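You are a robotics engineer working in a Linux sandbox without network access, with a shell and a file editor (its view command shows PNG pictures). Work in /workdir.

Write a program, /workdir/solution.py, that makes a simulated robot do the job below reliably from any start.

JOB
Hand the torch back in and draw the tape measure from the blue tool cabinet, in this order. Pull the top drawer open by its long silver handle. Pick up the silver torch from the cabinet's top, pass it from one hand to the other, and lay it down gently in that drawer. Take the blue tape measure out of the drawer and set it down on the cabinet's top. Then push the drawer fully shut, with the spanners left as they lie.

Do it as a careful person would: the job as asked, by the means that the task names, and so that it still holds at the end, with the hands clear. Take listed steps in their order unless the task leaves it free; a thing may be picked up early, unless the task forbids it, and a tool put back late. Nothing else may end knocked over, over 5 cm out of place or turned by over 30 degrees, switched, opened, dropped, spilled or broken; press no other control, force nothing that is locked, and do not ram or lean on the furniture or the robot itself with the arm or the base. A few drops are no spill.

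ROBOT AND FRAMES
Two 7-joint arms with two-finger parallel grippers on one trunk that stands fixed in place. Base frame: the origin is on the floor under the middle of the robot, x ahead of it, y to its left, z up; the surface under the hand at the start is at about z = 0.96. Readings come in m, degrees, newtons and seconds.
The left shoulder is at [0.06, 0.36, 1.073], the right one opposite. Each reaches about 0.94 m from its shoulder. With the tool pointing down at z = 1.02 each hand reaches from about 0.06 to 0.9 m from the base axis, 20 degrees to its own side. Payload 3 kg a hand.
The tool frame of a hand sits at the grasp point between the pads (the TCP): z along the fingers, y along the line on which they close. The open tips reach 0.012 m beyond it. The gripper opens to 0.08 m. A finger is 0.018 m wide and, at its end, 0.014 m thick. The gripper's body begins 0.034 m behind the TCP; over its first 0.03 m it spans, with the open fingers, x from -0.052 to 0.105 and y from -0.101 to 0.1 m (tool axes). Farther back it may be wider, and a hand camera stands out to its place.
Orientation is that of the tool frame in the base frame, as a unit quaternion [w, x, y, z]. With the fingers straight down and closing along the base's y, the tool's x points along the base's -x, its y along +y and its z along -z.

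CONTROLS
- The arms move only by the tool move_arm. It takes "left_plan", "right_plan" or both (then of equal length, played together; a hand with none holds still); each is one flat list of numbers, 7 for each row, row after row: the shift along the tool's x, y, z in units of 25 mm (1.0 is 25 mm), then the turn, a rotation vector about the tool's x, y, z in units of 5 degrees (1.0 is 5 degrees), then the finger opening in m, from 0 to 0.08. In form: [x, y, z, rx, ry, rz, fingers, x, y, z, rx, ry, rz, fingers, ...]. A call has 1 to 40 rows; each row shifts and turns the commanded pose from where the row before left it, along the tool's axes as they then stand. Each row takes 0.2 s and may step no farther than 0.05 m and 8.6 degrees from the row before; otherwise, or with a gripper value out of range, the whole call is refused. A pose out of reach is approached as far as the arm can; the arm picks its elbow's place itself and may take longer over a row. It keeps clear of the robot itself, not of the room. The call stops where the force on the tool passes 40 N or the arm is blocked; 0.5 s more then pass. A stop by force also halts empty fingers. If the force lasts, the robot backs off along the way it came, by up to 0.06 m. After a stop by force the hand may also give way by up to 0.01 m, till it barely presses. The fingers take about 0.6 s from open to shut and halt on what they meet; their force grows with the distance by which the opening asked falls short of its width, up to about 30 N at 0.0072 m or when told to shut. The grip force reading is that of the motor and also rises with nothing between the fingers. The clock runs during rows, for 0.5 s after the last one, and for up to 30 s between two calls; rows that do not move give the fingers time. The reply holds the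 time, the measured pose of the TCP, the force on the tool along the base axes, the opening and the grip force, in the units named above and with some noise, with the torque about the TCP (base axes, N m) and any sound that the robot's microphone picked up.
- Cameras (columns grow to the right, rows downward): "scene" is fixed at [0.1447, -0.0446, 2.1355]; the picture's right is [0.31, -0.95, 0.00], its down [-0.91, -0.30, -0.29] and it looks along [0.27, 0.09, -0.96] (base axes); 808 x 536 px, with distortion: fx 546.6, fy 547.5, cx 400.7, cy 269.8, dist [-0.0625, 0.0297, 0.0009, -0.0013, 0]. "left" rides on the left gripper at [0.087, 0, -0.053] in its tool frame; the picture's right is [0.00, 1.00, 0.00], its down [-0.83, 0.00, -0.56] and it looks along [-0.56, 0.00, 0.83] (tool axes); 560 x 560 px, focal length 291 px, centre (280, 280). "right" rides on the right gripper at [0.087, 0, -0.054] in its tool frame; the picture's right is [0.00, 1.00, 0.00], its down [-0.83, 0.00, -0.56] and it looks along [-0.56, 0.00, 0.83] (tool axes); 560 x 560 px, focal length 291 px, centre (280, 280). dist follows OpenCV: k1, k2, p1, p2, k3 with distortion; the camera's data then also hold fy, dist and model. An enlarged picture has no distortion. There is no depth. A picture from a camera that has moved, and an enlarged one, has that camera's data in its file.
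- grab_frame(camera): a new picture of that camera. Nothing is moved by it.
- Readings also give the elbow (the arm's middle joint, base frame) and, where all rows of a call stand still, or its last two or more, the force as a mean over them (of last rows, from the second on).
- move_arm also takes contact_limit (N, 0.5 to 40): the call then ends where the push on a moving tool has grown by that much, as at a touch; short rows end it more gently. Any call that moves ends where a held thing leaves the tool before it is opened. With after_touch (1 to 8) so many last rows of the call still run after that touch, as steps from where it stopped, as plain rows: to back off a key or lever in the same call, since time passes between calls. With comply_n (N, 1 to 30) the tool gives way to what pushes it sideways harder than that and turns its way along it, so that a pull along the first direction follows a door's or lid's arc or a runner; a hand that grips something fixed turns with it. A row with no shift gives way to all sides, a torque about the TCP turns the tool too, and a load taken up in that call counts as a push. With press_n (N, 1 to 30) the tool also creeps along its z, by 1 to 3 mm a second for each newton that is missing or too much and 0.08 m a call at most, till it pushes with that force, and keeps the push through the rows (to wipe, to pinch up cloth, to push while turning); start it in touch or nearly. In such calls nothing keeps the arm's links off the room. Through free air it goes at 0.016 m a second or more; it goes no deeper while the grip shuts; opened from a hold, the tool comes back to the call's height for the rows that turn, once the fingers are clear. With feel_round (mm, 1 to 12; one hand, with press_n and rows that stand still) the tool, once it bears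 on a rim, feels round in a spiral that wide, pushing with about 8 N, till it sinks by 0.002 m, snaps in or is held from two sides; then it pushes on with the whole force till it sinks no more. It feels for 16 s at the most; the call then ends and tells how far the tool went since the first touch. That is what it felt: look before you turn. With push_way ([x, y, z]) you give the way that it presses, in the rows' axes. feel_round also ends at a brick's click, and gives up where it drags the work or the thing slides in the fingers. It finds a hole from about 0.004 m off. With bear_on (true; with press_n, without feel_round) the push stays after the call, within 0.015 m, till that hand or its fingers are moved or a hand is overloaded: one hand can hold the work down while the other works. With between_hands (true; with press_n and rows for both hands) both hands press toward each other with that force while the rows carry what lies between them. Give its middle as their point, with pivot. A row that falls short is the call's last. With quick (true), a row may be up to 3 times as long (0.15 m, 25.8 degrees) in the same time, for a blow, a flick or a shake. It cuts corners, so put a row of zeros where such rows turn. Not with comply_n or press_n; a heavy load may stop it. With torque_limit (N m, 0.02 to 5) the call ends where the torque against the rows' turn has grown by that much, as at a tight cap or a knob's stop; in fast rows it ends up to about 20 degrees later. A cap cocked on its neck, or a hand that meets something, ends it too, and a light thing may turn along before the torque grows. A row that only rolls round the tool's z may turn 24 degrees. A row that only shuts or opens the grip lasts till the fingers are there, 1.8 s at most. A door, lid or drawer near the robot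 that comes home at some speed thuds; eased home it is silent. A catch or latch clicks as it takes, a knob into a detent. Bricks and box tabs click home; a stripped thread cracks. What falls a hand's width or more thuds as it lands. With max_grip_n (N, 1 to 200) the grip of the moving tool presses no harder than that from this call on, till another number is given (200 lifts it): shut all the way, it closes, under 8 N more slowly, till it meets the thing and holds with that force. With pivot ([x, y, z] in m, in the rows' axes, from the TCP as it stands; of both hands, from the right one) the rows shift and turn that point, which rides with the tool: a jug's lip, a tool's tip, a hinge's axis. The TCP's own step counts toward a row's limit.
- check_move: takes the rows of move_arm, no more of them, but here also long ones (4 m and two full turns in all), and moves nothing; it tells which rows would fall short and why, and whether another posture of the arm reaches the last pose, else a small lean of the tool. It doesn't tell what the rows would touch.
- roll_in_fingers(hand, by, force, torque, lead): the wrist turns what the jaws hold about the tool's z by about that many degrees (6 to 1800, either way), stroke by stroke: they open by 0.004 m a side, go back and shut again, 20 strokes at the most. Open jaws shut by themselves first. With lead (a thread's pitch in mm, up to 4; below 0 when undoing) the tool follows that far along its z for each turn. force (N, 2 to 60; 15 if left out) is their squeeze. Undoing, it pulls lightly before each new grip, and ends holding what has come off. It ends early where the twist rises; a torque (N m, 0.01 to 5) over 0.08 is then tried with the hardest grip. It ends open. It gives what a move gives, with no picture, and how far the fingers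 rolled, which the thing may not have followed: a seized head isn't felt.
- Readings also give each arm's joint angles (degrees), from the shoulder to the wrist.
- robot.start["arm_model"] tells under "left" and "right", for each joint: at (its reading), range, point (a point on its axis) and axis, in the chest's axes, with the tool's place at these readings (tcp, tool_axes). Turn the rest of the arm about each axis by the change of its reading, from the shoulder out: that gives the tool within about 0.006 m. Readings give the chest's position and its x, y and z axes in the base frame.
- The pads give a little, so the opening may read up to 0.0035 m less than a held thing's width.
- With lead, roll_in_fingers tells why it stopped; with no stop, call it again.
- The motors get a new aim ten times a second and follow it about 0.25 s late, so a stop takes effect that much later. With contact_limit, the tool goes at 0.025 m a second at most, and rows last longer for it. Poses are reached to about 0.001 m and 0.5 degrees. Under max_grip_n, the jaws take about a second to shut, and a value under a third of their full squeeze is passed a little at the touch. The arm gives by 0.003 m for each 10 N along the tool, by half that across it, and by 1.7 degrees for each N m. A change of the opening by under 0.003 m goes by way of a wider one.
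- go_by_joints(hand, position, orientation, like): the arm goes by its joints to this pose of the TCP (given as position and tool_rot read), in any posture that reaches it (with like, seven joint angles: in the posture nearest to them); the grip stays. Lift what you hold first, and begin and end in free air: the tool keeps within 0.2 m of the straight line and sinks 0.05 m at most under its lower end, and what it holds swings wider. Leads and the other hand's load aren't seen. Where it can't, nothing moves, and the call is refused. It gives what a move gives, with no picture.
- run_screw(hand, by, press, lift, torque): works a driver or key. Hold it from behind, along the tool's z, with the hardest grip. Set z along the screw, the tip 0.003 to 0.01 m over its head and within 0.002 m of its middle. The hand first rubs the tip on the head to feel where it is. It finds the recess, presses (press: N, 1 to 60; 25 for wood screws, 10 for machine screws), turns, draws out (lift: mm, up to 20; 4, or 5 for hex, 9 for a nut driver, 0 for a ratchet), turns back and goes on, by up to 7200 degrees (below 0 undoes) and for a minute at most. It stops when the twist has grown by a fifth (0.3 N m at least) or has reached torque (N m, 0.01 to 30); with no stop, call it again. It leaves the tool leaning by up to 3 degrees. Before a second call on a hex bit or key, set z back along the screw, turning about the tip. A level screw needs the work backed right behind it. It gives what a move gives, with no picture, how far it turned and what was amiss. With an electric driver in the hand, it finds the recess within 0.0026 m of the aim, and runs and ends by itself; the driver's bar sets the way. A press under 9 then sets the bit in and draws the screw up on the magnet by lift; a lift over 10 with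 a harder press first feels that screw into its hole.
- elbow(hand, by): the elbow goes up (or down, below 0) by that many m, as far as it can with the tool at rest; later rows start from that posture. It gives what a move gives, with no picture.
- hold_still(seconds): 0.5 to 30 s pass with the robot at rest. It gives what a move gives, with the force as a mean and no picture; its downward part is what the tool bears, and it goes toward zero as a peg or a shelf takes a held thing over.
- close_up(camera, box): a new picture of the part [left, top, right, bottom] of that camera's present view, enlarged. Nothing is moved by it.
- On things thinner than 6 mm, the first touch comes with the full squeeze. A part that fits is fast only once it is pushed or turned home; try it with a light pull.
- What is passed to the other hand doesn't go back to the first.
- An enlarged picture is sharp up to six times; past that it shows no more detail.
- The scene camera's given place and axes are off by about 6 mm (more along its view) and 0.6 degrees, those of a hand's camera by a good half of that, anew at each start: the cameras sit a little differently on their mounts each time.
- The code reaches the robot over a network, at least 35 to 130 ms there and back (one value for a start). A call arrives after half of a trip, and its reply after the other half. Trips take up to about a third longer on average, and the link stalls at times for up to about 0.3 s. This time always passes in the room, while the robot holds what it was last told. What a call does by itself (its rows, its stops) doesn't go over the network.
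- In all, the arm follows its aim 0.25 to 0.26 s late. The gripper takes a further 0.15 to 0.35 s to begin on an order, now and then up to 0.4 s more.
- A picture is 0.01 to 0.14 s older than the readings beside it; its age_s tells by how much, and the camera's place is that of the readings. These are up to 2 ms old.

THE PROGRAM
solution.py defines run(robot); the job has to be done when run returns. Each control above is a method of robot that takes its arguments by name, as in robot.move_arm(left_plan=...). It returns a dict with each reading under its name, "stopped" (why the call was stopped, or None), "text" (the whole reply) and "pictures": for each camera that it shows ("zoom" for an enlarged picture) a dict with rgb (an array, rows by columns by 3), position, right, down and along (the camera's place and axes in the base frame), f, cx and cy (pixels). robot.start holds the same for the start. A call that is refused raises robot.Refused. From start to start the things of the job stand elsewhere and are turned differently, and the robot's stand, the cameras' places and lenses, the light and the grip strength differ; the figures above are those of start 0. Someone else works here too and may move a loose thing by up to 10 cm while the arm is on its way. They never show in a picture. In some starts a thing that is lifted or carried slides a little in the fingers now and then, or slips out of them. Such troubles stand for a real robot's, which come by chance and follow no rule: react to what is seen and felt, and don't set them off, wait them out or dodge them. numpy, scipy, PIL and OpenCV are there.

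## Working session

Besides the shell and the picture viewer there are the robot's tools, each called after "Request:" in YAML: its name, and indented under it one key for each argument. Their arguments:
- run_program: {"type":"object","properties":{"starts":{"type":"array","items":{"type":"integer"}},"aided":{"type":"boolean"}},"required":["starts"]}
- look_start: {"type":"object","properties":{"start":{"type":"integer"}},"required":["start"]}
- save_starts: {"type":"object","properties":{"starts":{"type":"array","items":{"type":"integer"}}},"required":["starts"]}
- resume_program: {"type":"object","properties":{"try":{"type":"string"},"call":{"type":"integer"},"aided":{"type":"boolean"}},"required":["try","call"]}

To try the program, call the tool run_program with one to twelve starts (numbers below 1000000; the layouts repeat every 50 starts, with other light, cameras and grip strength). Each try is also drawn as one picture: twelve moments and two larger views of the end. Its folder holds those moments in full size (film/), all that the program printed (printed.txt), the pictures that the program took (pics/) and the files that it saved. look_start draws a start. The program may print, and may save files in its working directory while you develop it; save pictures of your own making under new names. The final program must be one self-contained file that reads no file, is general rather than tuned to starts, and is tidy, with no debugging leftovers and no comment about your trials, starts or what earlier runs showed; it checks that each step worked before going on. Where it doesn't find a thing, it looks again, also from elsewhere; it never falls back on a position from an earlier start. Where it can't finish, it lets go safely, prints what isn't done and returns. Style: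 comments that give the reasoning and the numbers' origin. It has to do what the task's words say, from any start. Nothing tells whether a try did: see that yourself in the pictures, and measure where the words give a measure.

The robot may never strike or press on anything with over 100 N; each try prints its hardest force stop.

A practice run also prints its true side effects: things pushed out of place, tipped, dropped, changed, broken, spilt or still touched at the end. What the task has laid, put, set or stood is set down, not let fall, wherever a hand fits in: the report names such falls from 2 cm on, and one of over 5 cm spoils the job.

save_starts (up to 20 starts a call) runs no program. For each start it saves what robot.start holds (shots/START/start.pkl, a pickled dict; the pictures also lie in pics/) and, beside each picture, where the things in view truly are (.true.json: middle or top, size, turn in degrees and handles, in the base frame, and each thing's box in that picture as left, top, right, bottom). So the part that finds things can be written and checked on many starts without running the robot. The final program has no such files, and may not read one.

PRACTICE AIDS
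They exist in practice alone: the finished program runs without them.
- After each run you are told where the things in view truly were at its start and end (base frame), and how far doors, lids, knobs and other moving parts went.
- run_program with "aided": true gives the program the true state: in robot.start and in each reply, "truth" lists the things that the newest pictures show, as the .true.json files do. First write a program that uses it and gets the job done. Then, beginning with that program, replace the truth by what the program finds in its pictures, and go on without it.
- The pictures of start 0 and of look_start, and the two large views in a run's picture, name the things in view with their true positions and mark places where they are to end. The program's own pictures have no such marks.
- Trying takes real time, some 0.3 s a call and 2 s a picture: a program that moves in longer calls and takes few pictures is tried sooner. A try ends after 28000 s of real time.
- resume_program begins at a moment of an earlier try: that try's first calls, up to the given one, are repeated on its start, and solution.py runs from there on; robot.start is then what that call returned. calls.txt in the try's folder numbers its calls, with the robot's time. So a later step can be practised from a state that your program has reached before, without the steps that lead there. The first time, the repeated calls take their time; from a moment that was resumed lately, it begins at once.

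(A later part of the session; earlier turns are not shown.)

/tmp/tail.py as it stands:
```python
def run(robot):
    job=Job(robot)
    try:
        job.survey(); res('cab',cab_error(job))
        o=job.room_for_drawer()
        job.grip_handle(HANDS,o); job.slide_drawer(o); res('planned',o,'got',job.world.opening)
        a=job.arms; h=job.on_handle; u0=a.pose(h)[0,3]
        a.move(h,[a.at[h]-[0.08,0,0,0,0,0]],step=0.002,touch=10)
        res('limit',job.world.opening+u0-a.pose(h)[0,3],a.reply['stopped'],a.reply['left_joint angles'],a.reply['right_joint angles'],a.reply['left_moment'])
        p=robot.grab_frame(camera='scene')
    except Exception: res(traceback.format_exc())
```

```bash
cd /workdir; cat dev/src/p4_arms.py; cat dev/src/p1_geometry.py; cat dev/hooks.py dev/tail.py; cat dev/sm; cat dev/lg
```

```text
# ---------------------------------------------------------------- the robot

class Stuck(Exception):
    """A step could not be done; the text says why."""


class OutOfReach(Stuck):
    """No hand can get at the thing."""


class Dropped(Stuck):
    """The thing has left the fingers."""


class Arms:
    """The robot's controls in terms of stances in the working frame."""

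    def __init__(self, robot):
        self.robot, self.reply = robot, robot.start
        self.from_base = np.eye(4)
        self.opening = dict.fromkeys(HANDS, WIDE)      # as last asked for
        self.load = dict.fromkeys(HANDS)
        # Rows start from the commanded pose, which no reading gives, so it is kept here.
        self.at = {hand: stance_of(self.pose(hand)) for hand in HANDS}
        self.mount = {hand: camera_mount(robot.start["pictures"][hand], self.pose(hand), self.width(hand))
                      for hand in HANDS}

    def reframe(self, spot):
        """Work from now on in the frame that lies at this spot of the present one."""
        step = np.linalg.inv(flat_pose(spot, 0))
        self.from_base = step @ self.from_base
        self.at = {hand: stance_of(step @ pose_of(at), at[5]) for hand, at in self.at.items()}

    def shoulders(self):
        start = self.robot.start
        chest = shift(*start["chest position"])
        return {hand: placed(self.from_base @ chest, start["arm_model"][hand]["point"])[0] for hand in HANDS}

    def pose(self, hand):
        w, x, y, z = self.reply[hand + "_tool_rot"]
        pose = shift(*self.reply[hand + "_position"])
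        pose[:3, :3] = Rotation.from_quat([x, y, z, w]).as_matrix()
        return self.from_base @ pose

    def width(self, hand):
        return self.reply[hand + "_gripper_width"]

    def outfit(self, hand):
        """How far apart the fingers are, and what they hold."""
        load = self.load[hand]
        return load.width if load else self.opening[hand], load

    def plan(self, hand, stances):
        poses = pose_of(stances)
        steps = np.linalg.inv(poses[:-1]) @ poses[1:]
        rows = np.column_stack([steps[:, :3, 3] / 0.025, turn_of(steps) / 5, np.full(len(steps), self.opening[hand])])
        return {hand + "_plan": rows.ravel().tolist()}

    def can_follow(self, hand, path):
        for size in (1, 1.5, 2.5, 4):
            stances = dense([self.at[hand], *path], 0.06 * size, 15 * size)
            if len(stances) <= 41:
                break
        try:
            return "every row is in reach" in self.robot.check_move(**self.plan(hand, stances))["text"]
        except self.robot.Refused:
            return False

    def move(self, hand, path, step=0.035, touch=None):
        """Follow the path, step metres in each row of 0.2 s.  False if the hand didn't get to its end.

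        With touch (N) the hand creeps, and stops where it meets that force.
        """
        stances = dense([self.at[hand], *path], step, min(8, 400 * step))
        limit = {"contact_limit": touch} if touch else {}
        for first in range(0, len(stances) - 1, 40):
            part = stances[first:first + 41]
            self.reply = self.robot.move_arm(**self.plan(hand, part), **limit)
            arrived = not self.reply["stopped"] and "out of reach" not in self.reply["text"]
            self.at[hand] = part[-1] if arrived else self.stance_near(hand, part)
            self.check_loads()
            if not arrived:
                return False
        return True

    def move_folded(self, hand, goal, step):
        """A tightly folded arm may be taken for blocked; it then goes on under a force limit."""
        return self.move(hand, [goal], step) or self.move(hand, [goal], 0.004, touch=20)

    def swing(self, hand, stance, posture):
        """Go by the joints to this stance, in the posture nearest to the given one."""
        pose = np.linalg.inv(self.from_base) @ pose_of(stance)
        x, y, z, w = Rotation.from_matrix(pose[:3, :3]).as_quat().tolist()
        try:
            self.reply = self.robot.go_by_joints(hand=hand, position=pose[:3, 3].tolist(),
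                                                 orientation=[w, x, y, z], like=posture)
        except self.robot.Refused:
            return False
        self.at[hand] = self.stance_near(hand, stance[None]) if self.reply["stopped"] else stance
        return not self.reply["stopped"]

    def raise_elbow(self, hand, height):
        """Left to itself the elbow drifts down and out, towards the walls and the joints' stops."""
        lack = height - self.reply[hand + "_elbow"][2]
        if lack > 0.04:
            self.reply = self.robot.elbow(hand=hand, by=float(lack))
            self.check_loads()

    def stance_near(self, hand, stances):
        """The measured stance, with its yaw counted like that of the nearest of these."""
        pose = self.pose(hand)
        errors = np.linalg.inv(pose) @ pose_of(stances)
        distance = np.linalg.norm(errors[:, :3, 3], axis=1) + 0.002 * np.linalg.norm(turn_of(errors), axis=1)
        return stance_of(pose, stances[np.argmin(distance), 5])

    def check_loads(self):
        for hand, load in self.load.items():
            # Both things are at least 0.028 thick, so jaws this near shut hold neither.
            if load and self.width(hand) < 0.015:
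                self.load[hand] = None
                raise Dropped(f"the {load.name} slipped out of the {hand} hand")

    def set_fingers(self, hand, opening):
        """Open or shut the fingers and return the width that they come to."""
        self.opening[hand] = float(opening)
        self.reply = self.robot.move_arm(**self.plan(hand, [self.at[hand]] * 4))
        if self.reply["stopped"]:
            self.at[hand] = self.stance_near(hand, self.at[hand][None])
        return self.width(hand)

    def view(self, hand, near=None, size=0.12):
        """A picture from the hand; with near, an enlarged one of what lies within size of that point."""
        if near is None:
            picture = self.robot.grab_frame(camera=hand)["pictures"][hand]
        else:
            x, y, depth = (placed(np.linalg.inv(self.pose(hand)), [near])[0] - CAMERA_AT) @ CAMERA_AXES
            lens = self.robot.start["pictures"][hand]
            side, depth = len(lens["rgb"]), max(depth, 0.03)
            half = min(lens["f"] * size / depth, side / 2)
            middle = np.clip(side / 2 + lens["f"] * np.array([x, y]) / depth, half, side - half)
            box = [int(edge) for edge in (*middle - half, *middle + half)]
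            picture = self.robot.close_up(camera=hand, box=box)["pictures"]["zoom"]
        view = View(picture, self.from_base, self.mount[hand])
        for each in HANDS:
            balls = hand_balls(each, self.width(each))
            if each == hand:
                # Of its own hand a camera sees the fingers and the front of the body.
                balls = balls[(balls[:, 0] < 0.02) & (balls[:, 2] > -0.05)]
            view.blank(np.column_stack([placed(self.pose(each), balls[:, :3]), balls[:, 3]]))
        return view


"""Put the torch into the tool cabinet's top drawer and take the tape measure out.

The cabinet and the things on and in it are found by fitting their known shapes to
the pictures.  Grasps and paths are then searched against a model of the hands and
of all that was found, checked for reach, and carried out with the last stretch
under a force limit.

All places are in the cabinet's frame: the origin lies on the floor under the middle
of its front face, u runs into it, v to the left and z up.  Lengths are in metres and
angles in degrees.  A pose is a 4 x 4 matrix; most functions also take a stack of them.
"""
import copy
from collections import namedtuple
from itertools import islice

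import cv2
import numpy as np
from scipy.spatial.transform import Rotation

HANDS = ("left", "right")
OTHER = {"left": "right", "right": "left"}
RANDOM = np.random.default_rng(0)

# The cabinet's make, as measured on it by triangulation and touch.
DEPTH, HALF_WIDTH = 0.46, 0.34      # the top, over its rim
MAT_Z, RIM_Z, RIM_WIDTH = 0.96, 0.968, 0.01
RAIL_Z = 0.93                       # underside of the rail above the top drawer
FLOOR_Z, WALL_Z, PANEL_Z = 0.852, 0.912, 0.928      # drawer: floor, walls, front panel
DRAWER_FRONT, DRAWER_BACK, DRAWER_HALF = 0.02, 0.422, 0.30      # its inside when shut
HANDLE_U, HANDLE_Z, HANDLE_HALF, HANDLE_THICK = -0.032, 0.916, 0.288, 0.024
TRAVEL = 0.375                      # of the drawer's runners

# The torch: x runs along it from its middle to its head.  Radii at these stations.
TORCH_STATIONS = (-0.0835, 0.023, 0.042, 0.0835)
TORCH_RADII = (0.015, 0.015, 0.022, 0.022)
# The tape measure: x points to its hook, y along the reel's axis and z up when it stands
# on its foot.  Half of its length, thickness and height, and its outline in x and z.
TAPE_HALF = np.array([0.036, 0.018, 0.033])
TAPE_OUTLINE = [(-0.032, -0.033), (0.032, -0.033), (0.035, -0.03), (0.035, -0.005), (0.029, 0.016), (0.022, 0.026),
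                (0.012, 0.031), (0.002, 0.032), (-0.01, 0.03), (-0.022, 0.023), (-0.031, 0.011), (-0.035, -0.005),
                (-0.035, -0.03)]
SPANNER_HALF = np.array([0.087, 0.015, 0.0045])


# ---------------------------------------------------------------- geometry

def unit(v):
    return v / (np.linalg.norm(v, axis=-1, keepdims=True) + 1e-12)


def triples(x, y, z):
    return np.stack(np.broadcast_arrays(x, y, z), -1).astype(float)


def shift(x=0.0, y=0.0, z=0.0):
    step = triples(x, y, z)
    pose = np.tile(np.eye(4), step.shape[:-1] + (1, 1))
    pose[..., :3, 3] = step
    return pose


def turn(x=0.0, y=0.0, z=0.0):
    """The turn by the rotation vector (x, y, z)."""
    vector = triples(x, y, z)
    pose = np.tile(np.eye(4), vector.shape[:-1] + (1, 1))
    matrix = Rotation.from_rotvec(vector.reshape(-1, 3), degrees=True).as_matrix()
    pose[..., :3, :3] = matrix.reshape(vector.shape[:-1] + (3, 3))
    return pose


def turn_of(pose):
    return Rotation.from_matrix(pose[..., :3, :3]).as_rotvec(degrees=True)


def placed(pose, points):
    """Points given in a frame of this pose, in the frame round it."""
    return np.asarray(points) @ np.swapaxes(pose[..., :3, :3], -1, -2) + pose[..., None, :3, 3]


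def flat_pose(spot, z):
    """The pose at height z for spot = (u, v, heading)."""
    spot = np.asarray(spot, float)
    return shift(spot[..., 0], spot[..., 1], z) @ turn(z=spot[..., 2])


def heading(vector):
    return np.degrees(np.arctan2(vector[..., 1], vector[..., 0]))


def wrapped(angle):
    return (angle + 180) % 360 - 180


def lattice(*axes):
    return np.stack(np.meshgrid(*axes, indexing="ij"), -1).reshape(-1, len(axes))


def search(cost, centre, spread, rounds=12, count=80):
    """Minimise cost (rows of parameters -> numbers) by the cross-entropy method.

    It needs no gradients, and neither picture scores nor clearances have useful ones.
    """
    best = centre = np.array(centre, float)
    spread = np.array(spread, float)
    for _ in range(rounds):
        rows = centre + spread * RANDOM.standard_normal((count, len(centre)))
        rows[0], rows[1] = best, centre
        costs = cost(rows)
        elite = rows[np.argsort(costs)[:count // 8]]
        best, centre = elite[0], elite.mean(0)
        spread = 0.3 * spread + 0.7 * elite.std(0)
    return best, costs.min()


def best_fits(score, grid, spread, tries=6):
    """(parameters, score) of the best places of a grid, each polished; the best first.

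    spread is about the grid's step.  Neighbours of a place already taken are passed
    over, so that the tries go to different peaks.
    """
    scores = np.concatenate([score(grid[i:i + 4000]) for i in range(0, len(grid), 4000)])
    fits = []
    for _ in range(tries):
        seed = grid[np.argmax(scores)]
        scores[np.all(np.abs(grid - seed) <= 2.5 * np.array(spread), axis=1)] = -np.inf
        row, cost = search(lambda rows: -score(rows), seed, spread)
        fits.append((row, -cost))
    return sorted(fits, key=lambda fit: -fit[1])



# ======== DEV HOOKS ========
import pickle, time, traceback, copy
np.set_printoptions(precision=3, suppress=True, linewidth=200)
DEV = {'n': 0, 'truth': {}, 't0': time.time(), 'job': None}
def log(*a):
    with open('log.txt', 'a') as f: print(*a, file=f)
def res(*a):
    log('RES', *a)
    with open('res.txt', 'a') as f: print(*a, file=f)
def true_spot(name):
    t = DEV['truth'].get(name)
    if t is None: return None
    F = DEV['job'].arms.from_base
    return np.r_[placed(F, [t['centre']])[0], wrapped(t.get('yaw', 0) + heading(F[:3, 0])), t.get('tilt', 0)]
class Spy:
    def __init__(s, r):
        s.r, s.start, s.Refused = r, r.start, r.Refused; s.calls = 0; s.note(r.start)
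    def note(s, rep):
        DEV['last'] = rep.get('truth')
        for t in rep.get('truth') or []: DEV['truth'][t['name']] = t
    def __getattr__(s, k):
        def call(**kw):
            try: rep = getattr(s.r, k)(**kw)
            except s.Refused as e: log('  REFUSED', k, str(e)[:150]); raise
            s.calls += 1; s.note(rep)
            if k == 'check_move':
                if 'every row' not in rep['text']: log('  #%d check' % s.calls, list(kw)[0][:1], rep['text'].split('(', 1)[-1][:150])
            elif k in ('move_arm', 'elbow', 'go_by_joints'):
                h = kw.get('hand') or ('left' if 'left_plan' in kw else 'right'); j = DEV['job']; kw.setdefault(h + '_plan', [])
                if j and j.world:
                    e = placed(j.arms.from_base, [rep['left_elbow']])[0]; DEV['wall'] = min(DEV.get('wall', 9), (1.16 + .72 * e[0] - e[1]) / 1.232)
                w, x, y, z = rep[h + '_tool_rot']; P = shift(*rep[h + '_position']); P[:3, :3] = Rotation.from_quat([x, y, z, w]).as_matrix()
                st = stance_of(j.arms.from_base @ P) if j else 0
                log('#%d t%.0f %s %s' % (s.calls, rep['time_s'], h[0].upper(), 'n%d' % (len(kw[h + '_plan']) // 7) if k == 'move_arm' else k[:5]), st[:3], st[3:].round(), 'w%.4f' % rep[h + '_gripper_width'], 'F', rep[h + '_ft_force'],
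                    'q', np.round(rep[h + '_joint angles']).astype(int), 'T%s' % kw['contact_limit'] if 'contact_limit' in kw else '', (rep['stopped'] or '')[:130], 'SHORT' if 'out of reach' in rep['text'] else '',
                    [l for l in rep['text'].split('\n') if 'sound' in l or 'heard' in l][:1] or '')
                if j and j.arms.load[h] and rep.get('truth'):
                    ld = j.arms.load[h]; t = [t for t in rep['truth'] if t['name'].startswith(ld.name)]
                    if t:
                        e = (placed(np.linalg.inv(P), [t[0]['centre']])[0] - ld.grip[:3, 3]) * 1000
                        log('     inhand', e.round(1), 'yaw', round(wrapped(t[0].get('yaw', 0) - heading((P @ ld.grip)[:3, 0])), 1), 'tilt', t[0].get('tilt'), 'M', rep[h + '_moment'], 'pics', list(rep.get('pictures') or []))
            return rep
        return call
_view = Job.view
def _spy_view(self, hand, **kw):
    v = _view(self, hand, **kw); DEV['n'] += 1
    d = dict(picture={k: x for k, x in v.lens.items()}, frame=self.arms.from_base, mount=self.arms.mount[hand], screens=v.screens, hand=hand, opening=self.world.opening,
             blank=np.packbits(np.isnan(v.layers['light'])), truth=DEV.get('last'), pose={h: self.arms.pose(h) for h in HANDS}, load={h: tuple(l) if l else None for h, l in self.arms.load.items()},
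             where=[f.name for f in traceback.extract_stack()[-8:-1]])
    pickle.dump(d, open('v%02d.pkl' % DEV['n'], 'wb')); log('  view v%02d' % DEV['n'], hand, 'zoom' if kw else '', d['where'][-3:])
    return v
Job.view = _spy_view
def _wrap_find(name):
    f = globals()[name]
    def g(*a, **k):
        t = time.time(); out = f(*a, **k)
        if name == 'find_spanners': log('  ', name, [np.r_[p[:2, 3], heading(p[:3, 0])] for p in out], '%.1fs' % (time.time() - t))
        else:
            tn = {'find_torch': 'torch', 'find_tape': 'tape measure', 'find_oil_can': 'oil can', 'find_jug': 'measuring jug'}[name]
            log('  ', name, np.r_[out[0][:3, 3], heading(out[0][:3, 0])], 'q%.2f' % out[1], 'true', true_spot(tn), '%.1fs' % (time.time() - t))
        return out
    globals()[name] = g
for _n in ('find_torch', 'find_tape', 'find_oil_can', 'find_jug', 'find_spanners'): _wrap_find(_n)
FIND.update(torch=find_torch, tape=find_tape)
_init = Job.__init__
def _spy_init(self, robot):
    _init(self, Spy(robot)); DEV['job'] = self
Job.__init__ = _spy_init
def cab_error(job):
    t = DEV['truth'].get('tool cabinet top')
    if t:
        D = job.arms.from_base @ flat_pose([*t['top'][:2], t['yaw'] + 90], 0) @ shift(-0.23)
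        return np.r_[D[:2, 3] * 1000, heading(D[:3, 0])].round(2)
def _trace(cls, name):
    f = getattr(cls, name)
    def g(self, *a, **k):
        log('>>', name, [x for x in a if isinstance(x, (str, tuple)) and len(str(x)) < 30], 'wall %.0f' % (time.time() - DEV['t0']))
        out = f(self, *a, **k)
        if name == 'reach_for': log('<< grasp', out[0].hand, 'cost %.2f' % out[0].cost, out[0].stance, 'open %.3f' % out[0].opening, 'w', out[0].load.width, 'firm', out[0].firm)
        if name == 'look_again':
            p = self.world.things.get(a[1]); log('<< now', None if p is None else np.r_[p[:3, 3], heading(p[:3, 0])], 'true', true_spot({'tape': 'tape measure'}.get(a[1], a[1])))
        if name == 'measure_torch':
            p = self.arms.pose(a[0]) @ self.arms.load[a[0]].grip; log('<< slid', out, np.r_[p[:3, 3], heading(p[:3, 0]), np.degrees(np.arcsin(p[2, 0]))], 'true', true_spot('torch'))
        return out
    setattr(cls, name, g)
for _n in ('open_drawer', 'look_in_drawer', 'hand_in_torch', 'draw_tape', 'shut_drawer', 'look_for', 'reach_for', 'look_again', 'measure_torch', 'set_down', 'pass_torch', 'after_drop', 'leave'): _trace(Job, _n)
_note = Job.note
def _spy_note(self, name, pose, q):
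    log('   note', name, 'q%.2f' % q); return _note(self, name, pose, q)
Job.note = _spy_note
def save_state(job, name):
    a = job.arms; st = a.robot.start
    d = dict(arms={k: (x if k != 'load' else {h: tuple(l) if l else None for h, l in x.items()}) for k, x in a.__dict__.items() if k not in ('robot', 'reply')},
             world=job.world.__dict__, job={k: x for k, x in job.__dict__.items() if k not in ('arms', 'world')}, call=a.robot.calls,
             start={k: (x if k != 'pictures' else {c: {kk: (vv if kk != 'rgb' else np.zeros((len(vv), 1))) for kk, vv in p.items()} for c, p in x.items()}) for k, x in st.items()})
    pickle.dump(d, open('state_%s.pkl' % name, 'wb')); log('  state', name, 'call', a.robot.calls)
def resumed(robot, path):
    d = pickle.load(open(path, 'rb')); job = Job.__new__(Job); a = job.arms = Arms.__new__(Arms); a.__dict__.update(d['arms'])
    a.load = {h: Load(*l) if l else None for h, l in a.load.items()}
    a.robot = Spy(robot); a.reply = robot.hold_still(seconds=0.5); a.robot.start = d['start']
    job.world = World.__new__(World); job.world.__dict__.update(d['world']); job.__dict__.update(d['job']); DEV['job'] = job
    return job
def _saving(name):
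    f = getattr(Job, name)
    def g(self, *a, **k):
        save_state(self, name); return f(self, *a, **k)
    setattr(Job, name, g)
for _n in ('look_in_drawer', 'hand_in_torch', 'draw_tape', 'shut_drawer'): _saving(_n)

_lid = Job.look_in_drawer
def _spy_lid(self, hand):
    _lid(self, hand); t = true_spot('tape measure'); o = self.world.opening; p = self.world.things.get('tape')
    res('open %.3f' % o, 'tape true', None if t is None else 'depth %.3f lat %.3f yaw %.0f' % (t[0], t[1], t[3]), 'err', None if p is None or t is None else ((p[:2, 3] - t[:2]) * 1000).round(), 'spanners', len(self.world.spanners))
Job.look_in_drawer = _spy_lid
_print = print
def print(*a, **k):
    if k: _print(*a, **k)
    else: res('PRINT', *a)
_run = run
def run(robot):
    try: _run(robot); res('END')
    except Exception: res(traceback.format_exc()[-900:])
    try: res('cab', cab_error(DEV['job']), 'elbow-wall %.2f' % DEV.get('wall', 9), 'wall %.0f' % (time.time() - DEV['t0']))
    except Exception: pass
#!/usr/bin/env python3
# sm RUN: notable lines of each try of that run
import sys,glob,re
import numpy as np
for d in sorted(glob.glob('/workdir/runs/%03d_*'%int(sys.argv[1])),key=lambda d:int(d.split('start')[1])):
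    print('==',d.split('/')[-1]); last=np.zeros(3); prev=''; slipped=after=0; tb=[]; call=''
    for l in open(d+'/log.txt'):
        l=re.sub(' +',' ',l.strip()).replace('[ ','[').replace(' ]',']')
        if l.startswith('#') and 'check' not in l: call=l.split()[0]; slipped='left the tool' in l
        if l.startswith('inhand'):
            e=np.array(re.findall(r'[-\d.]+',l.split(']')[0]),float)
            if np.linalg.norm(e-last)>9 and not slipped: print('  ',call,l[:48])
            last=e
        elif l.startswith('>> reach_for'): last=np.zeros(3)
        elif 'left the tool' in l and l.startswith('#'): print('  ',call,'SLIP',l.split()[2],l[l.index('['):l.index(']')+1])
        elif 'slipped out' in l or l.startswith('<< slid False') or l=='RES END': pass
        elif 'stopped' in l and not ('T3' in l and 'as much as was asked' in l) or 'SHORT' in l and 'elbow' not in l or 'thud' in l:
            print('  ',re.sub(r' q \[.*?\]','',re.sub(r'stopped in row (\d+) \(\w+ hand\)',r'STOP\1',l).replace('the force on the tool changed by as much as was asked','touch').split('; the comm')[0])[:150])
        elif l.startswith('>> look_for') and not slipped and not after or l.startswith('<< slid') or l.startswith('REFUSED'): print('  ',call,l[:130])
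        elif l.startswith('RES cab'):
            w=float(l.split('wall')[1].split()[0]); e=np.array(re.findall(r'[-\d.]+',l.split(']')[0]),float)
            if w<.15 or abs(e[:2]).max()>3: print('  ',l[4:])
        elif l.startswith('RES') and not l.startswith('RES Trace'): print('  ',l[4:170].replace('tape true ','').replace(' spanners 3',''))
        elif re.match(r'\S*(Error|Stuck|Dropped|Refused)\b',l): print('  !!',prev[:80],l[:150])
        if l.startswith('>> after_drop'): after=1
        if l.startswith('>> reach_for'): after=0
        if l.startswith('File'): prev=l.split(',',1)[1]
#!/bin/bash
# lg START [from-pattern]: compact log of the last run of that start
d=$(ls -d /workdir/runs/*_start$1 | tail -1); sed -n "/${2:-.}/,\$p" $d/log.txt | grep -v '^  view' | sed -E 's/ +/ /g; s/\[ /[/g; s/ \]/]/g; s/stopped in row ([0-9]+) \((left|right) hand\)/STOP\1/; s/; the commanded.*//; s/the force on the tool changed by as much as was asked/touch/' | cut -c1-${3:-200}
```

Request:
run_program:
  starts: [0]
  aided: true

```text
start 0: the program ran to its end; ended at 373 s after 190 calls; force stops 0; side effects: none; picture: runs/030_start0/film.png
truly, at the start (base frame, m): top tool cabinet drawer middle [0.571, 0.01, 0.872], slid to 0.0 (shut 0.0, open 0.375); torch middle [0.739, 0.178, 0.982], turned -106.0 degrees; tool cabinet top top [0.67, 0.01, 0.96], turned -90.0 degrees; oil can middle [0.57, -0.23, 1.053], turned -80.0 degrees; measuring jug middle [0.8, -0.23, 1.032], turned -60.0 degrees
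truly, at the end (base frame, m): top tool cabinet drawer middle [0.571, 0.01, 0.872], slid to -0.0 (shut 0.0, open 0.375); tape measure middle [0.62, 0.012, 0.993], turned 35.0 degrees; tool cabinet top top [0.67, 0.01, 0.96], turned -90.0 degrees; polisher switch middle [0.465, -0.67, 0.933], turned to 0.0 degrees (shut 0.0, open 90.0)
truly, parts that move: top tool cabinet drawer slides from 0 (shut) to 375 (open) mm: 0 at the start, 0 to 278.3 on the way, -0 at the end; polisher switch turns from 0 (shut) to 90 (open) degrees: 0 at the start, 0 to 0 on the way, 0 at the end; second tool cabinet drawer slides from 0 (shut) to 375 (open) mm: 0 at the start, 0 to 0 on the way, 0 at the end; third tool cabinet drawer slides from 0 (shut) to 375 (open) mm: 0 at the start, 0 to 0 on the way, 0 at the end; fourth tool cabinet drawer slides from 0 (shut) to 375 (open) mm: 0 at the start, 0 to 0 on the way, 0 at the end; vice screw bar turns from 0 (shut) to 200 (open) degrees: 0 at the start, 0 to 0 on the way, 0 at the end; vice jaw slides from 0 (shut) to 80 (open) mm: 0 at the start, 0 to 0 on the way, 0 at the end
```

```bash
cd /workdir; dev/sm 30; dev/lg 0 'draw_tape' 170 | head -90
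```

```text
== 030_start0
   open 0.278 depth 0.066 lat -0.081 yaw 78 err [1. -1.]
   #81 SLIP R [-0.132 0.093 0.986]
 state draw_tape call 114
>> draw_tape [] wall 139
>> reach_for ['tape', ('right', 'left')] wall 139
#116 t214 R n12 [-0.095 -0.243 1.178] [-0. 2. -3.] w0.0800 F [0.3, 0.9, -0.3] q [139 65 -141 139 34 100 -13] 
#117 t215 R elbow [-0.095 -0.244 1.177] [-0. 2. -3.] w0.0800 F [-0.6, -0.7, 0.0] q [162 52 -152 141 22 90 3] SHORT 
#118 t218 R n12 [-0.06 -0.58 1.299] [0. 1. -14.] w0.0800 F [0.5, 0.3, 1.3] q [101 35 -150 112 16 99 -37] 
#119 t224 R go_by [-0.064 -0.58 1.3] [-0. 0. -14.] w0.0800 F [1.2, 0.5, 0.1] q [-26 -29 -5 114 -3 95 -17] 
#121 t227 L n12 [-0.065 0.361 1.221] [0. -22. -49.] w0.0799 F [0.1, 0.4, 0.2] q [-18 -61 10 150 14 69 -63] 
#122 t230 L n12 [-0.056 0.124 1.136] [-0. -46. -121.] w0.0799 F [-0.1, -0.2, -0.5] q [5 -57 39 165 9 26 -87] 
#123 t232 L elbow [-0.056 0.124 1.136] [-1. -46. -121.] w0.0799 F [0.3, 0.4, 0.3] q [28 -48 13 163 -36 31 -56] 
#124 t235 L n12 [-0.049 -0.092 1.054] [-1. -68. 174.] w0.0799 F [0.9, -0.2, 0.4] q [4 -4 62 136 -88 55 -56] 
<< grasp left cost 9.96 [0.047 -0.079 0.89 -4.516 -72.226 178.454] open 0.080 w 0.072 firm False
>> look_again ['left', 'tape'] wall 152
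<< now [0.066 -0.083 0.885 77.1] true [0.066 -0.081 0.886 77.944 1.]
#127 t241 L n26 [-0.051 -0.091 0.927] [-1. -68. 174.] w0.0799 F [-0.4, -0.3, 0.9] q [13 24 56 136 -108 76 -42] T6 
>> look_again ['left', 'tape'] wall 156
<< now [0.066 -0.083 0.885 77.1] true [0.066 -0.081 0.886 77.944 1.]
#129 t243 L n5 [-0.038 -0.092 0.908] [-1. -68. 173.] w0.0799 F [-0.7, -1.2, -0.8] q [14 28 53 134 -111 77 -42] T6 
>> look_again ['left', 'tape'] wall 157
<< now [0.066 -0.083 0.885 77.1] true [0.066 -0.081 0.886 77.944 1.]
#131 t247 L n18 [0.048 -0.075 0.889] [-4. -72. 179.] w0.0799 F [0.5, -0.4, 0.7] q [11 33 46 130 -126 74 -34] T6 
#132 t248 L n3 [0.048 -0.075 0.889] [-4. -72. 179.] w0.0721 F [0.7, 0.8, 3.0] q [11 33 46 130 -126 75 -34] 
#133 t254 L n24 [0.007 -0.073 0.889] [-23. -69. 163.] w0.0720 F [0.3, -0.3, 2.2] q [8 27 48 139 -140 66 -29] T8 
 inhand [1.2 1.5 -2.3] yaw -8.0 tilt 0 M [0.16, -0.03, -0.02] pics []
#134 t256 L n3 [0.006 -0.073 0.888] [-23. -68. 163.] w0.0799 F [0.3, 0.3, 2.7] q [7 27 48 139 -140 66 -29] 
>> leave ['left'] wall 166
#135 t262 L n22 [-0.048 -0.03 1.056] [-21. -51. 178.] w0.0799 F [-0.7, 0.3, 1.2] q [-11 -26 54 144 -100 2 -33] 
>> look_again ['left', 'tape'] wall 169
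<< now [0.026 -0.08 0.885 71.925] true [0.024 -0.08 0.886 63.944 1.]
>> reach_for ['tape', ('right', 'left')] wall 170
#138 t267 L n6 [-0.043 -0.065 1.055] [-22. -62. 165.] w0.0799 F [-0.4, -0.6, 0.7] q [-13 -22 64 141 -109 18 -34] 
<< grasp left cost 5.55 [0.011 -0.075 0.888 -20.073 -62.447 163.224] open 0.080 w 0.072 firm False
>> look_again ['left', 'tape'] wall 174
<< now [0.026 -0.08 0.885 71.925] true [0.024 -0.08 0.886 63.944 1.]
#141 t272 L n26 [-0.044 -0.064 0.926] [-22. -62. 165.] w0.0799 F [-0.2, -1.1, -0.6] q [-12 20 70 145 -129 58 -32] T6 
>> look_again ['left', 'tape'] wall 177
<< now [0.026 -0.08 0.885 71.925] true [0.024 -0.08 0.886 63.944 1.]
#143 t274 L n7 [-0.038 -0.055 0.893] [-21. -62. 165.] w0.0799 F [0.1, -0.4, 0.9] q [-7 26 64 145 -134 64 -31] T6 
>> look_again ['left', 'tape'] wall 178
 note tape q0.59
<< now [0.026 -0.08 0.885 65.938] true [0.024 -0.08 0.886 63.944 1.]
#145 t278 L n11 [0.011 -0.071 0.885] [-20. -62. 163.] w0.0799 F [0.4, 0.0, -0.6] q [-4 32 58 138 -137 62 -38] T6 
#146 t280 L n3 [0.011 -0.07 0.886] [-20. -62. 163.] w0.0728 F [0.2, -0.5, 0.9] q [-4 32 58 138 -137 62 -38] 
#147 t286 L n25 [-0.079 -0.071 0.886] [-36. -54. 147.] w0.0728 F [-0.4, -1.4, -0.6] q [-9 25 65 148 -148 56 -32] T8 
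 inhand [3.6 2.2 -0.7] yaw -8.4 tilt 0 M [0.04, 0.03, -0.03] pics []
#148 t287 L n3 [-0.079 -0.071 0.886] [-37. -54. 147.] w0.0800 F [-0.6, 0.4, -0.5] q [-9 25 65 148 -148 57 -32] 
>> leave ['left'] wall 186
#149 t291 L n19 [-0.078 -0.071 1.054] [-37. -54. 147.] w0.0800 F [0.6, -0.2, -0.6] q [-8 -24 62 140 -143 11 -9] 
>> look_again ['left', 'tape'] wall 188
 note tape q0.65
 find_tape [-0.064 -0.081 0.885 47.149] q1.21 true [-0.065 -0.081 0.886 48.944 1.] 3.5s
 note tape q1.21
<< now [-0.064 -0.081 0.885 47.149] true [-0.065 -0.081 0.886 48.944 1.]
>> reach_for ['tape', ('right', 'left')] wall 193
#153 t300 L n12 [-0.089 -0.089 1.055] [-6. -32. -170.] w0.0723 F [-0.7, 0.6, 0.1] q [24 -12 35 139 -33 34 -84] 
#154 t302 L n8 [-0.093 -0.1 1.056] [14. -18. -143.] w0.0723 F [0.8, -0.5, 0.6] q [26 2 39 119 -26 67 -66] 
<< grasp left cost 0.96 [-0.07 -0.087 0.898 13.791 -18.511 -142.878] open 0.072 w 0.036 firm True
>> look_again ['left', 'tape'] wall 198
 note tape q0.73
<< now [-0.063 -0.081 0.885 47.758] true [-0.065 -0.081 0.886 48.944 1.]
#157 t307 L n20 [-0.091 -0.1 0.96] [14. -18. -143.] w0.0723 F [-0.2, -0.8, -0.3] q [27 11 38 124 -36 58 -56] T6 
>> look_again ['left', 'tape'] wall 201
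 note tape q0.71
<< now [-0.063 -0.08 0.885 49.628] true [-0.065 -0.081 0.886 48.944 1.]
#159 t310 L n9 [-0.078 -0.089 0.924] [14. -18. -143.] w0.0723 F [0.9, 0.2, 0.6] q [27 15 36 126 -40 54 -54] T6 
>> look_again ['left', 'tape'] wall 203
 note tape q0.73
<< now [-0.063 -0.08 0.885 49.688] true [-0.065 -0.081 0.886 48.944 1.]
#161 t312 L n6 [-0.069 -0.083 0.896] [14. -18. -143.] w0.0723 F [-0.8, 0.0, 0.7] q [27 18 34 126 -44 51 -51] T6 
#162 t313 L n3 [-0.069 -0.083 0.896] [14. -18. -143.] w0.0318 F [0.8, 0.4, -1.0] q [27 18 34 126 -44 52 -51] 
>> leave ['left'] wall 205
#163 t314 L n2 [-0.069 -0.082 0.9] [14. -18. -143.] w0.0318 F [0.0, 0.2, -2.9] q [27 18 34 126 -43 52 -52] 
 inhand [-3.6 0.4 -5.] yaw -0.4 tilt 0 M [-0.02, 0.0, 0.0] pics []
#164 t318 L n17 [-0.092 -0.098 1.055] [14. -18. -143.] w0.0318 F [-0.1, 0.1, -3.2] q [26 2 39 120 -26 66 -66] 
 inhand [-3.6 0.3 -5.2] yaw -0.4 tilt 0 M [-0.02, 0.02, 0.04] pics []
>> set_down ['left'] wall 210
#166 t322 L n12 [0.125 -0.015 1.118] [13. -19. -145.] w0.0318 F [-0.3, 0.4, -2.4] q [18 10 26 103 -29 66 -90] 
 inhand [-4.1 -0.1 -5.1] yaw -0.1 tilt 0 M [-0.01, -0.04, 0.0] pics []
#167 t323 L n3 [0.155 -0.014 1.081] [13. -19. -145.] w0.0318 F [0.2, 0.1, -2.6] q [18 15 25 101 -32 63 -89] 
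 inhand [-4. 0. -4.9] yaw -0.2 tilt 0 M [0.0, 0.0, 0.02] pics []
#169 t327 L n17 [0.176 0.003 1.008] [13. -19. -145.] w0.0318 F [-0.9, 0.3, -1.9] q [17 20 22 104 -37 55 -87] T4 
 inhand [-4. 0.2 -5.] yaw -0.2 tilt 0 M [0.02, 0.02, -0.03] pics []
#170 t329 L n10 [0.177 0.002 1.004] [13. -19. -145.] w0.0318 F [0.8, 0.0, -2.4] q [17 21 22 104 -37 55 -86] T3 STOP6: touch
 inhand [-3.9 0.2 -5.2] yaw -0.2 tilt 0 M [-0.02, 0.0, 0.0] pics []
#171 t330 L n3 [0.177 0.002 1.004] [13. -19. -145.] w0.0518 F [0.2, -0.3, -1.1] q [17 21 22 104 -37 55 -86] 
>> leave ['left'] wall 219
#172 t333 L n8 [0.155 -0.013 1.074] [13. -19. -145.] w0.0518 F [-0.1, -0.2, 0.2] q [18 16 24 102 -32 62 -89] 
>> look_again ['left', 'tape'] wall 219
 note tape q0.69
<< now [0.182 0.004 0.993 33.777] true [0.18 0.003 0.993 34.944 1.]
```

Request:
run_program:
  starts: [8,27,35,16,43,11,17,19,23,25,33]
  aided: true

```text
start 8: the program ran to its end; ended at 260 s after 128 calls; force stops 0; side effects: none; picture: runs/031_start8/film.png
truly, at the start (base frame, m): top tool cabinet drawer middle [0.571, 0.06, 0.872], slid to -0.0 (shut 0.0, open 0.375); torch middle [0.764, 0.035, 0.982], turned -119.0 degrees; tool cabinet top top [0.67, 0.06, 0.96], turned -90.0 degrees; oil can middle [0.57, -0.178, 1.053], turned -80.0 degrees; measuring jug middle [0.8, -0.18, 1.032], turned -60.0 degrees
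truly, at the end (base frame, m): top tool cabinet drawer middle [0.571, 0.06, 0.872], slid to 0.0001 (shut 0.0, open 0.375); torch middle [0.61, 0.146, 0.872], turned 24.0 degrees; tape measure middle [0.621, 0.058, 0.993], turned 62.0 degrees; tool cabinet top top [0.67, 0.06, 0.96], turned -90.0 degrees; polisher switch middle [0.465, -0.62, 0.933], turned to 0.0 degrees (shut 0.0, open 90.0)
truly, parts that move: top tool cabinet drawer slides from 0 (shut) to 375 (open) mm: -0 at the start, -0 to 254.8 on the way, 0.1 at the end; polisher switch turns from 0 (shut) to 90 (open) degrees: 0 at the start, 0 to 0 on the way, 0 at the end

start 27: the program ran to its end; ended at 368 s after 182 calls; force stops 0; side effects: none; picture: runs/031_start27/film.png
truly, at the start (base frame, m): top tool cabinet drawer middle [0.571, 0.01, 0.872], slid to 0.0 (shut 0.0, open 0.375); torch middle [0.568, 0.257, 0.982], turned 101.0 degrees; tool cabinet top top [0.67, 0.01, 0.96], turned -90.0 degrees; oil can middle [0.631, -0.18, 1.053], turned -80.0 degrees; measuring jug middle [0.8, -0.23, 1.032], turned -60.0 degrees
truly, at the end (base frame, m): top tool cabinet drawer middle [0.571, 0.01, 0.872], slid to 0.0 (shut 0.0, open 0.375); torch middle [0.616, -0.068, 0.868], turned -21.0 degrees; tape measure middle [0.626, 0.011, 0.993], turned 16.0 degrees; tool cabinet top top [0.67, 0.01, 0.96], turned -90.0 degrees; polisher switch middle [0.465, -0.67, 0.933], turned to 0.0 degrees (shut 0.0, open 90.0)
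truly, parts that move: top tool cabinet drawer slides from 0 (shut) to 375 (open) mm: 0 at the start, 0 to 288.2 on the way, 0 at the end; polisher switch turns from 0 (shut) to 90 (open) degrees: 0 at the start, 0 to 0 on the way, 0 at the end; vice jaw slides from 0 (shut) to 80 (open) mm: 0 at the start, 0 to 0 on the way, 0 at the end

start 35: the program ran to its end; ended at 350 s after 163 calls; force stops 0; side effects: none; picture: runs/031_start35/film.png
truly, at the start (base frame, m): top tool cabinet drawer middle [0.621, 0.01, 0.872], slid to 0.0 (shut 0.0, open 0.375); torch middle [0.776, 0.088, 0.982], turned -31.0 degrees; tool cabinet top top [0.72, 0.01, 0.96], turned -90.0 degrees; oil can middle [0.551, -0.18, 1.053], turned -80.0 degrees; measuring jug middle [0.85, -0.23, 1.032], turned -60.0 degrees
truly, at the end (base frame, m): top tool cabinet drawer middle [0.621, 0.01, 0.872], slid to -0.0 (shut 0.0, open 0.375); torch middle [0.7, -0.076, 0.873], turned 170.0 degrees; tape measure middle [0.678, 0.01, 0.993], turned -16.0 degrees; tool cabinet top top [0.72, 0.01, 0.96], turned -90.0 degrees; polisher switch middle [0.515, -0.67, 0.933], turned to 0.0 degrees (shut 0.0, open 90.0)
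truly, parts that move: top tool cabinet drawer slides from 0 (shut) to 375 (open) mm: 0 at the start, 0 to 329.7 on the way, -0 at the end; polisher switch turns from 0 (shut) to 90 (open) degrees: 0 at the start, 0 to 0 on the way, 0 at the end

start 16: the program ran to its end; ended at 371 s after 208 calls; force stops 0; side effects: none; picture: runs/031_start16/film.png
truly, at the start (base frame, m): top tool cabinet drawer middle [0.621, 0.06, 0.872], slid to 0.0 (shut 0.0, open 0.375); torch middle [0.664, 0.2, 0.982], turned -144.0 degrees; tool cabinet top top [0.72, 0.06, 0.96], turned -90.0 degrees; oil can middle [0.62, -0.076, 1.053], turned -80.0 degrees; measuring jug middle [0.85, -0.18, 1.032], turned -60.0 degrees
truly, at the end (base frame, m): top tool cabinet drawer middle [0.621, 0.06, 0.872], slid to -0.0 (shut 0.0, open 0.375); torch middle [0.628, 0.147, 0.872], turned -175.0 degrees; tape measure middle [0.656, 0.088, 0.993], turned -163.0 degrees; tool cabinet top top [0.72, 0.06, 0.96], turned -90.0 degrees; polisher switch middle [0.515, -0.62, 0.933], turned to 0.0 degrees (shut 0.0, open 90.0)
truly, parts that move: top tool cabinet drawer slides from 0 (shut) to 375 (open) mm: 0 at the start, 0 to 303.7 on the way, -0 at the end; polisher switch turns from 0 (shut) to 90 (open) degrees: 0 at the start, 0 to 0 on the way, 0 at the end; vice screw bar turns from 0 (shut) to 200 (open) degrees: 0 at the start, 0 to 0 on the way, 0 at the end; vice jaw slides from 0 (shut) to 80 (open) mm: 0 at the start, 0 to 0 on the way, 0 at the end

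start 43: the program ran to its end; ended at 230 s after 119 calls; force stops 0; side effects: none; picture: runs/031_start43/film.png
truly, at the start (base frame, m): top tool cabinet drawer middle [0.621, -0.04, 0.872], slid to 0.0 (shut 0.0, open 0.375); torch middle [0.636, 0.131, 0.982], turned -176.0 degrees; tool cabinet top top [0.72, -0.04, 0.96], turned -90.0 degrees; oil can middle [0.649, -0.23, 1.053], turned -80.0 degrees; measuring jug middle [0.85, -0.28, 1.032], turned -60.0 degrees
truly, at the end (base frame, m): top tool cabinet drawer middle [0.621, -0.04, 0.872], slid to 0.0 (shut 0.0, open 0.375); torch middle [0.625, 0.051, 0.872], turned 180.0 degrees; tape measure middle [0.675, -0.033, 0.993], turned 37.0 degrees; tool cabinet top top [0.72, -0.04, 0.96], turned -90.0 degrees; polisher switch middle [0.515, -0.72, 0.933], turned to 0.0 degrees (shut 0.0, open 90.0)
truly, parts that move: top tool cabinet drawer slides from 0 (shut) to 375 (open) mm: 0 at the start, 0 to 309.6 on the way, 0 at the end; polisher switch turns from 0 (shut) to 90 (open) degrees: 0 at the start, 0 to 0 on the way, 0 at the end

start 11: the program ran to its end; ended at 241 s after 123 calls; force stops 0; side effects: none; picture: runs/031_start11/film.png
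truly, at the start (base frame, m): top tool cabinet drawer middle [0.571, 0.01, 0.872], slid to 0.0 (shut 0.0, open 0.375); torch middle [0.537, 0.186, 0.982], turned 43.0 degrees; tool cabinet top top [0.67, 0.01, 0.96], turned -90.0 degrees; oil can middle [0.614, -0.18, 1.053], turned -80.0 degrees; measuring jug middle [0.8, -0.23, 1.032], turned -60.0 degrees
truly, at the end (base frame, m): top tool cabinet drawer middle [0.571, 0.01, 0.872], slid to 0.0 (shut 0.0, open 0.375); torch middle [0.612, 0.093, 0.872], turned -14.0 degrees; tape measure middle [0.625, 0.01, 0.993], turned -157.0 degrees; tool cabinet top top [0.67, 0.01, 0.96], turned -90.0 degrees; polisher switch middle [0.465, -0.67, 0.933], turned to 0.0 degrees (shut 0.0, open 90.0)
truly, parts that move: top tool cabinet drawer slides from 0 (shut) to 375 (open) mm: 0 at the start, 0 to 274.3 on the way, 0 at the end; polisher switch turns from 0 (shut) to 90 (open) degrees: 0 at the start, 0 to 0 on the way, 0 at the end; vice screw bar turns from 0 (shut) to 200 (open) degrees: 0 at the start, 0 to 0 on the way, 0 at the end; vice jaw slides from 0 (shut) to 80 (open) mm: 0 at the start, 0 to 0 on the way, 0 at the end

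start 17: the program ran to its end; ended at 274 s after 146 calls; force stops 0; side effects: none; picture: runs/031_start17/film.png
truly, at the start (base frame, m): torch middle [0.586, 0.09, 0.982], turned 35.0 degrees; tool cabinet top top [0.67, -0.04, 0.96], turned -90.0 degrees; oil can middle [0.57, -0.278, 1.053], turned -80.0 degrees; measuring jug middle [0.8, -0.28, 1.032], turned -60.0 degrees
truly, at the end (base frame, m): top tool cabinet drawer middle [0.571, -0.04, 0.872], slid to -0.0 (shut 0.0, open 0.375); torch middle [0.634, -0.138, 0.872], turned 168.0 degrees; tape measure middle [0.617, -0.036, 0.993], turned -89.0 degrees; tool cabinet top top [0.67, -0.04, 0.96], turned -90.0 degrees; polisher switch middle [0.465, -0.72, 0.933], turned to 0.0 degrees (shut 0.0, open 90.0)
truly, parts that move: top tool cabinet drawer slides from 0 (shut) to 375 (open) mm: 0 at the start, 0 to 257.8 on the way, -0 at the end; vice screw bar turns from 0 (shut) to 200 (open) degrees: 0 at the start, 0 to 0 on the way, 0 at the end; vice jaw slides from 0 (shut) to 80 (open) mm: 0 at the start, 0 to 0 on the way, 0 at the end; polisher switch turns from 0 (shut) to 90 (open) degrees: 0 at the start, 0 to 0 on the way, 0 at the end

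start 19: the program ran to its end; ended at 262 s after 125 calls; force stops 0; side effects: none; picture: runs/031_start19/film.png
truly, at the start (base frame, m): top tool cabinet drawer middle [0.721, 0.11, 0.872], slid to 0.0 (shut 0.0, open 0.375); torch middle [0.889, 0.233, 0.982], turned -164.0 degrees; tool cabinet top top [0.82, 0.11, 0.96], turned -90.0 degrees; oil can middle [0.769, -0.08, 1.053], turned -80.0 degrees
truly, at the end (base frame, m): top tool cabinet drawer middle [0.721, 0.11, 0.872], slid to -0.0 (shut 0.0, open 0.375); torch middle [0.727, 0.212, 0.87], turned 179.0 degrees; tape measure middle [0.774, 0.108, 0.993], turned -97.0 degrees; tool cabinet top top [0.82, 0.11, 0.96], turned -90.0 degrees; polisher switch middle [0.615, -0.57, 0.933], turned to 0.0 degrees (shut 0.0, open 90.0)
truly, parts that move: top tool cabinet drawer slides from 0 (shut) to 375 (open) mm: 0 at the start, 0 to 368.2 on the way, -0 at the end; second tool cabinet drawer slides from 0 (shut) to 375 (open) mm: 0 at the start, 0 to 0 on the way, 0 at the end; third tool cabinet drawer slides from 0 (shut) to 375 (open) mm: 0 at the start, 0 to 0 on the way, 0 at the end; fourth tool cabinet drawer slides from 0 (shut) to 375 (open) mm: 0 at the start, 0 to 0 on the way, 0 at the end; polisher switch turns from 0 (shut) to 90 (open) degrees: 0 at the start, 0 to 0 on the way, 0 at the end

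start 23: the program ran to its end; ended at 240 s after 122 calls; force stops 0; side effects: none; picture: runs/031_start23/film.png
truly, at the start (base frame, m): top tool cabinet drawer middle [0.571, -0.04, 0.872], slid to 0.0 (shut 0.0, open 0.375); torch middle [0.731, 0.157, 0.982], turned 168.0 degrees; tool cabinet top top [0.67, -0.04, 0.96], turned -90.0 degrees; oil can middle [0.501, -0.23, 1.053], turned -80.0 degrees; measuring jug middle [0.8, -0.28, 1.032], turned -60.0 degrees
truly, at the end (base frame, m): top tool cabinet drawer middle [0.571, -0.04, 0.872], slid to -0.0 (shut 0.0, open 0.375); torch middle [0.62, 0.064, 0.872], turned 11.0 degrees; tape measure middle [0.627, -0.041, 0.993], turned -165.0 degrees; tool cabinet top top [0.67, -0.04, 0.96], turned -90.0 degrees; polisher switch middle [0.465, -0.72, 0.933], turned to 0.0 degrees (shut 0.0, open 90.0)
truly, parts that move: top tool cabinet drawer slides from 0 (shut) to 375 (open) mm: 0 at the start, 0 to 256.5 on the way, -0 at the end; polisher switch turns from 0 (shut) to 90 (open) degrees: 0 at the start, 0 to 0 on the way, 0 at the end; vice screw bar turns from 0 (shut) to 200 (open) degrees: 0 at the start, 0 to 0 on the way, 0 at the end; vice jaw slides from 0 (shut) to 80 (open) mm: 0 at the start, 0 to 0 on the way, 0 at the end

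start 25: the program ran to its end; ended at 398 s after 233 calls; force stops 0; side effects: none; picture: runs/031_start25/film.png
truly, at the start (base frame, m): top tool cabinet drawer middle [0.571, 0.01, 0.872], slid to 0.0 (shut 0.0, open 0.375); torch middle [0.592, 0.175, 0.982], turned -44.0 degrees; tool cabinet top top [0.67, 0.01, 0.96], turned -90.0 degrees; oil can middle [0.537, -0.18, 1.053], turned -80.0 degrees; measuring jug middle [0.8, -0.23, 1.032], turned -60.0 degrees
truly, at the end (base frame, m): top tool cabinet drawer middle [0.571, 0.01, 0.872], slid to -0.0 (shut 0.0, open 0.375); torch middle [0.624, 0.077, 0.868], turned 164.0 degrees; tape measure middle [0.625, 0.009, 0.993], turned -29.0 degrees; tool cabinet top top [0.67, 0.01, 0.96], turned -90.0 degrees; polisher switch middle [0.465, -0.67, 0.933], turned to 0.0 degrees (shut 0.0, open 90.0)
truly, parts that move: top tool cabinet drawer slides from 0 (shut) to 375 (open) mm: 0 at the start, 0 to 280.5 on the way, -0 at the end; vice screw bar turns from 0 (shut) to 200 (open) degrees: 0 at the start, 0 to 0 on the way, 0 at the end; vice jaw slides from 0 (shut) to 80 (open) mm: 0 at the start, 0 to 0 on the way, 0 at the end; polisher switch turns from 0 (shut) to 90 (open) degrees: 0 at the start, 0 to 0 on the way, 0 at the end

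start 33: the program ran to its end; ended at 254 s after 126 calls; force stops 0; side effects: none; picture: runs/031_start33/film.png
truly, at the start (base frame, m): top tool cabinet drawer middle [0.721, 0.11, 0.872], slid to 0.0 (shut 0.0, open 0.375); torch middle [0.682, 0.247, 0.982], turned -128.0 degrees; tool cabinet top top [0.82, 0.11, 0.96], turned -90.0 degrees; oil can middle [0.72, 0.019, 1.053], turned -80.0 degrees
truly, at the end (base frame, m): top tool cabinet drawer middle [0.721, 0.11, 0.872], slid to -0.0 (shut 0.0, open 0.375); torch middle [0.732, 0.182, 0.87], turned 3.0 degrees; tape measure middle [0.772, 0.158, 0.993], turned 103.0 degrees; tool cabinet top top [0.82, 0.11, 0.96], turned -90.0 degrees; polisher switch middle [0.615, -0.57, 0.933], turned to 0.0 degrees (shut 0.0, open 90.0)
truly, parts that move: top tool cabinet drawer slides from 0 (shut) to 375 (open) mm: 0 at the start, 0 to 368.8 on the way, -0 at the end; second tool cabinet drawer slides from 0 (shut) to 375 (open) mm: 0 at the start, 0 to 0 on the way, 0 at the end; third tool cabinet drawer slides from 0 (shut) to 375 (open) mm: 0 at the start, 0 to 0 on the way, 0 at the end; fourth tool cabinet drawer slides from 0 (shut) to 375 (open) mm: 0 at the start, 0 to 0 on the way, 0 at the end; polisher switch turns from 0 (shut) to 90 (open) degrees: 0 at the start, 0 to 0 on the way, 0 at the end
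```

```bash
cd /workdir; dev/sm 31
```

```text
== 031_start8
   open 0.254 depth 0.026 lat -0.245 yaw 61 err [1. 1.]
   #106 t213 R n17 [0.173 0.003 1.01] [-24. -60. 159.] w0.0694 F [-0.7, 1.2, 0.5] T4 STOP17: touch
   #107 t214 R n6 [0.172 0.003 1.01] [-24. -60. 159.] w0.0694 F [0.3, 0.8, 0.5] T5 STOP4: touch
== 031_start11
   open 0.274 depth -0.114 lat -0.250 yaw -163 err [-4. -1.]
== 031_start16
   open 0.304 depth -0.031 lat -0.263 yaw -139 err [2. 1.]
   #51 SLIP L [0.131 0.107 1.044]
   #70 SLIP L [0.133 0.108 1.044]
   #161 SLIP R [0.143 0.074 1.079]
== 031_start17
   open 0.258 depth -0.192 lat 0.046 yaw -112 err [-2. -2.]
   #72 SLIP R [0.085 0.125 1.041]
   cab [1.22 4.37 -0.09] elbow-wall 0.22 wall 210
== 031_start19
   open 0.368 depth 0.009 lat -0.092 yaw -93 err [-1. -2.]
== 031_start23
   open 0.256 depth -0.182 lat -0.035 yaw -165 err [-1. -1.]
== 031_start25
   open 0.280 depth -0.169 lat -0.252 yaw -30 err [4. -0.]
   #51 SLIP R [0.198 0.122 1.052]
   #108 SLIP R [0.023 0.097 1.05]
   #130 SLIP R [-0.03 0.098 1.059]
   #182 SLIP L [0.17 0.001 1.039]
   cab [0.56 3.33 -0.39] elbow-wall 0.26 wall 283
== 031_start27
   open 0.278 depth 0.092 lat 0.102 yaw -7 err [3. 3.]
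   #60 SLIP L [0.117 0.192 1.037]
== 031_start33
   open 0.369 depth -0.038 lat -0.243 yaw -169 err [-2. 2.]
   #71 inhand [3.9 3. 10.8] yaw 1.1 tilt 98 M [-0.08, -
== 031_start35
   open 0.330 depth 0.039 lat 0.112 yaw -22 err [-0. 1.]
== 031_start43
   open 0.310 depth -0.111 lat -0.088 yaw 38 err [1. 1.]
```

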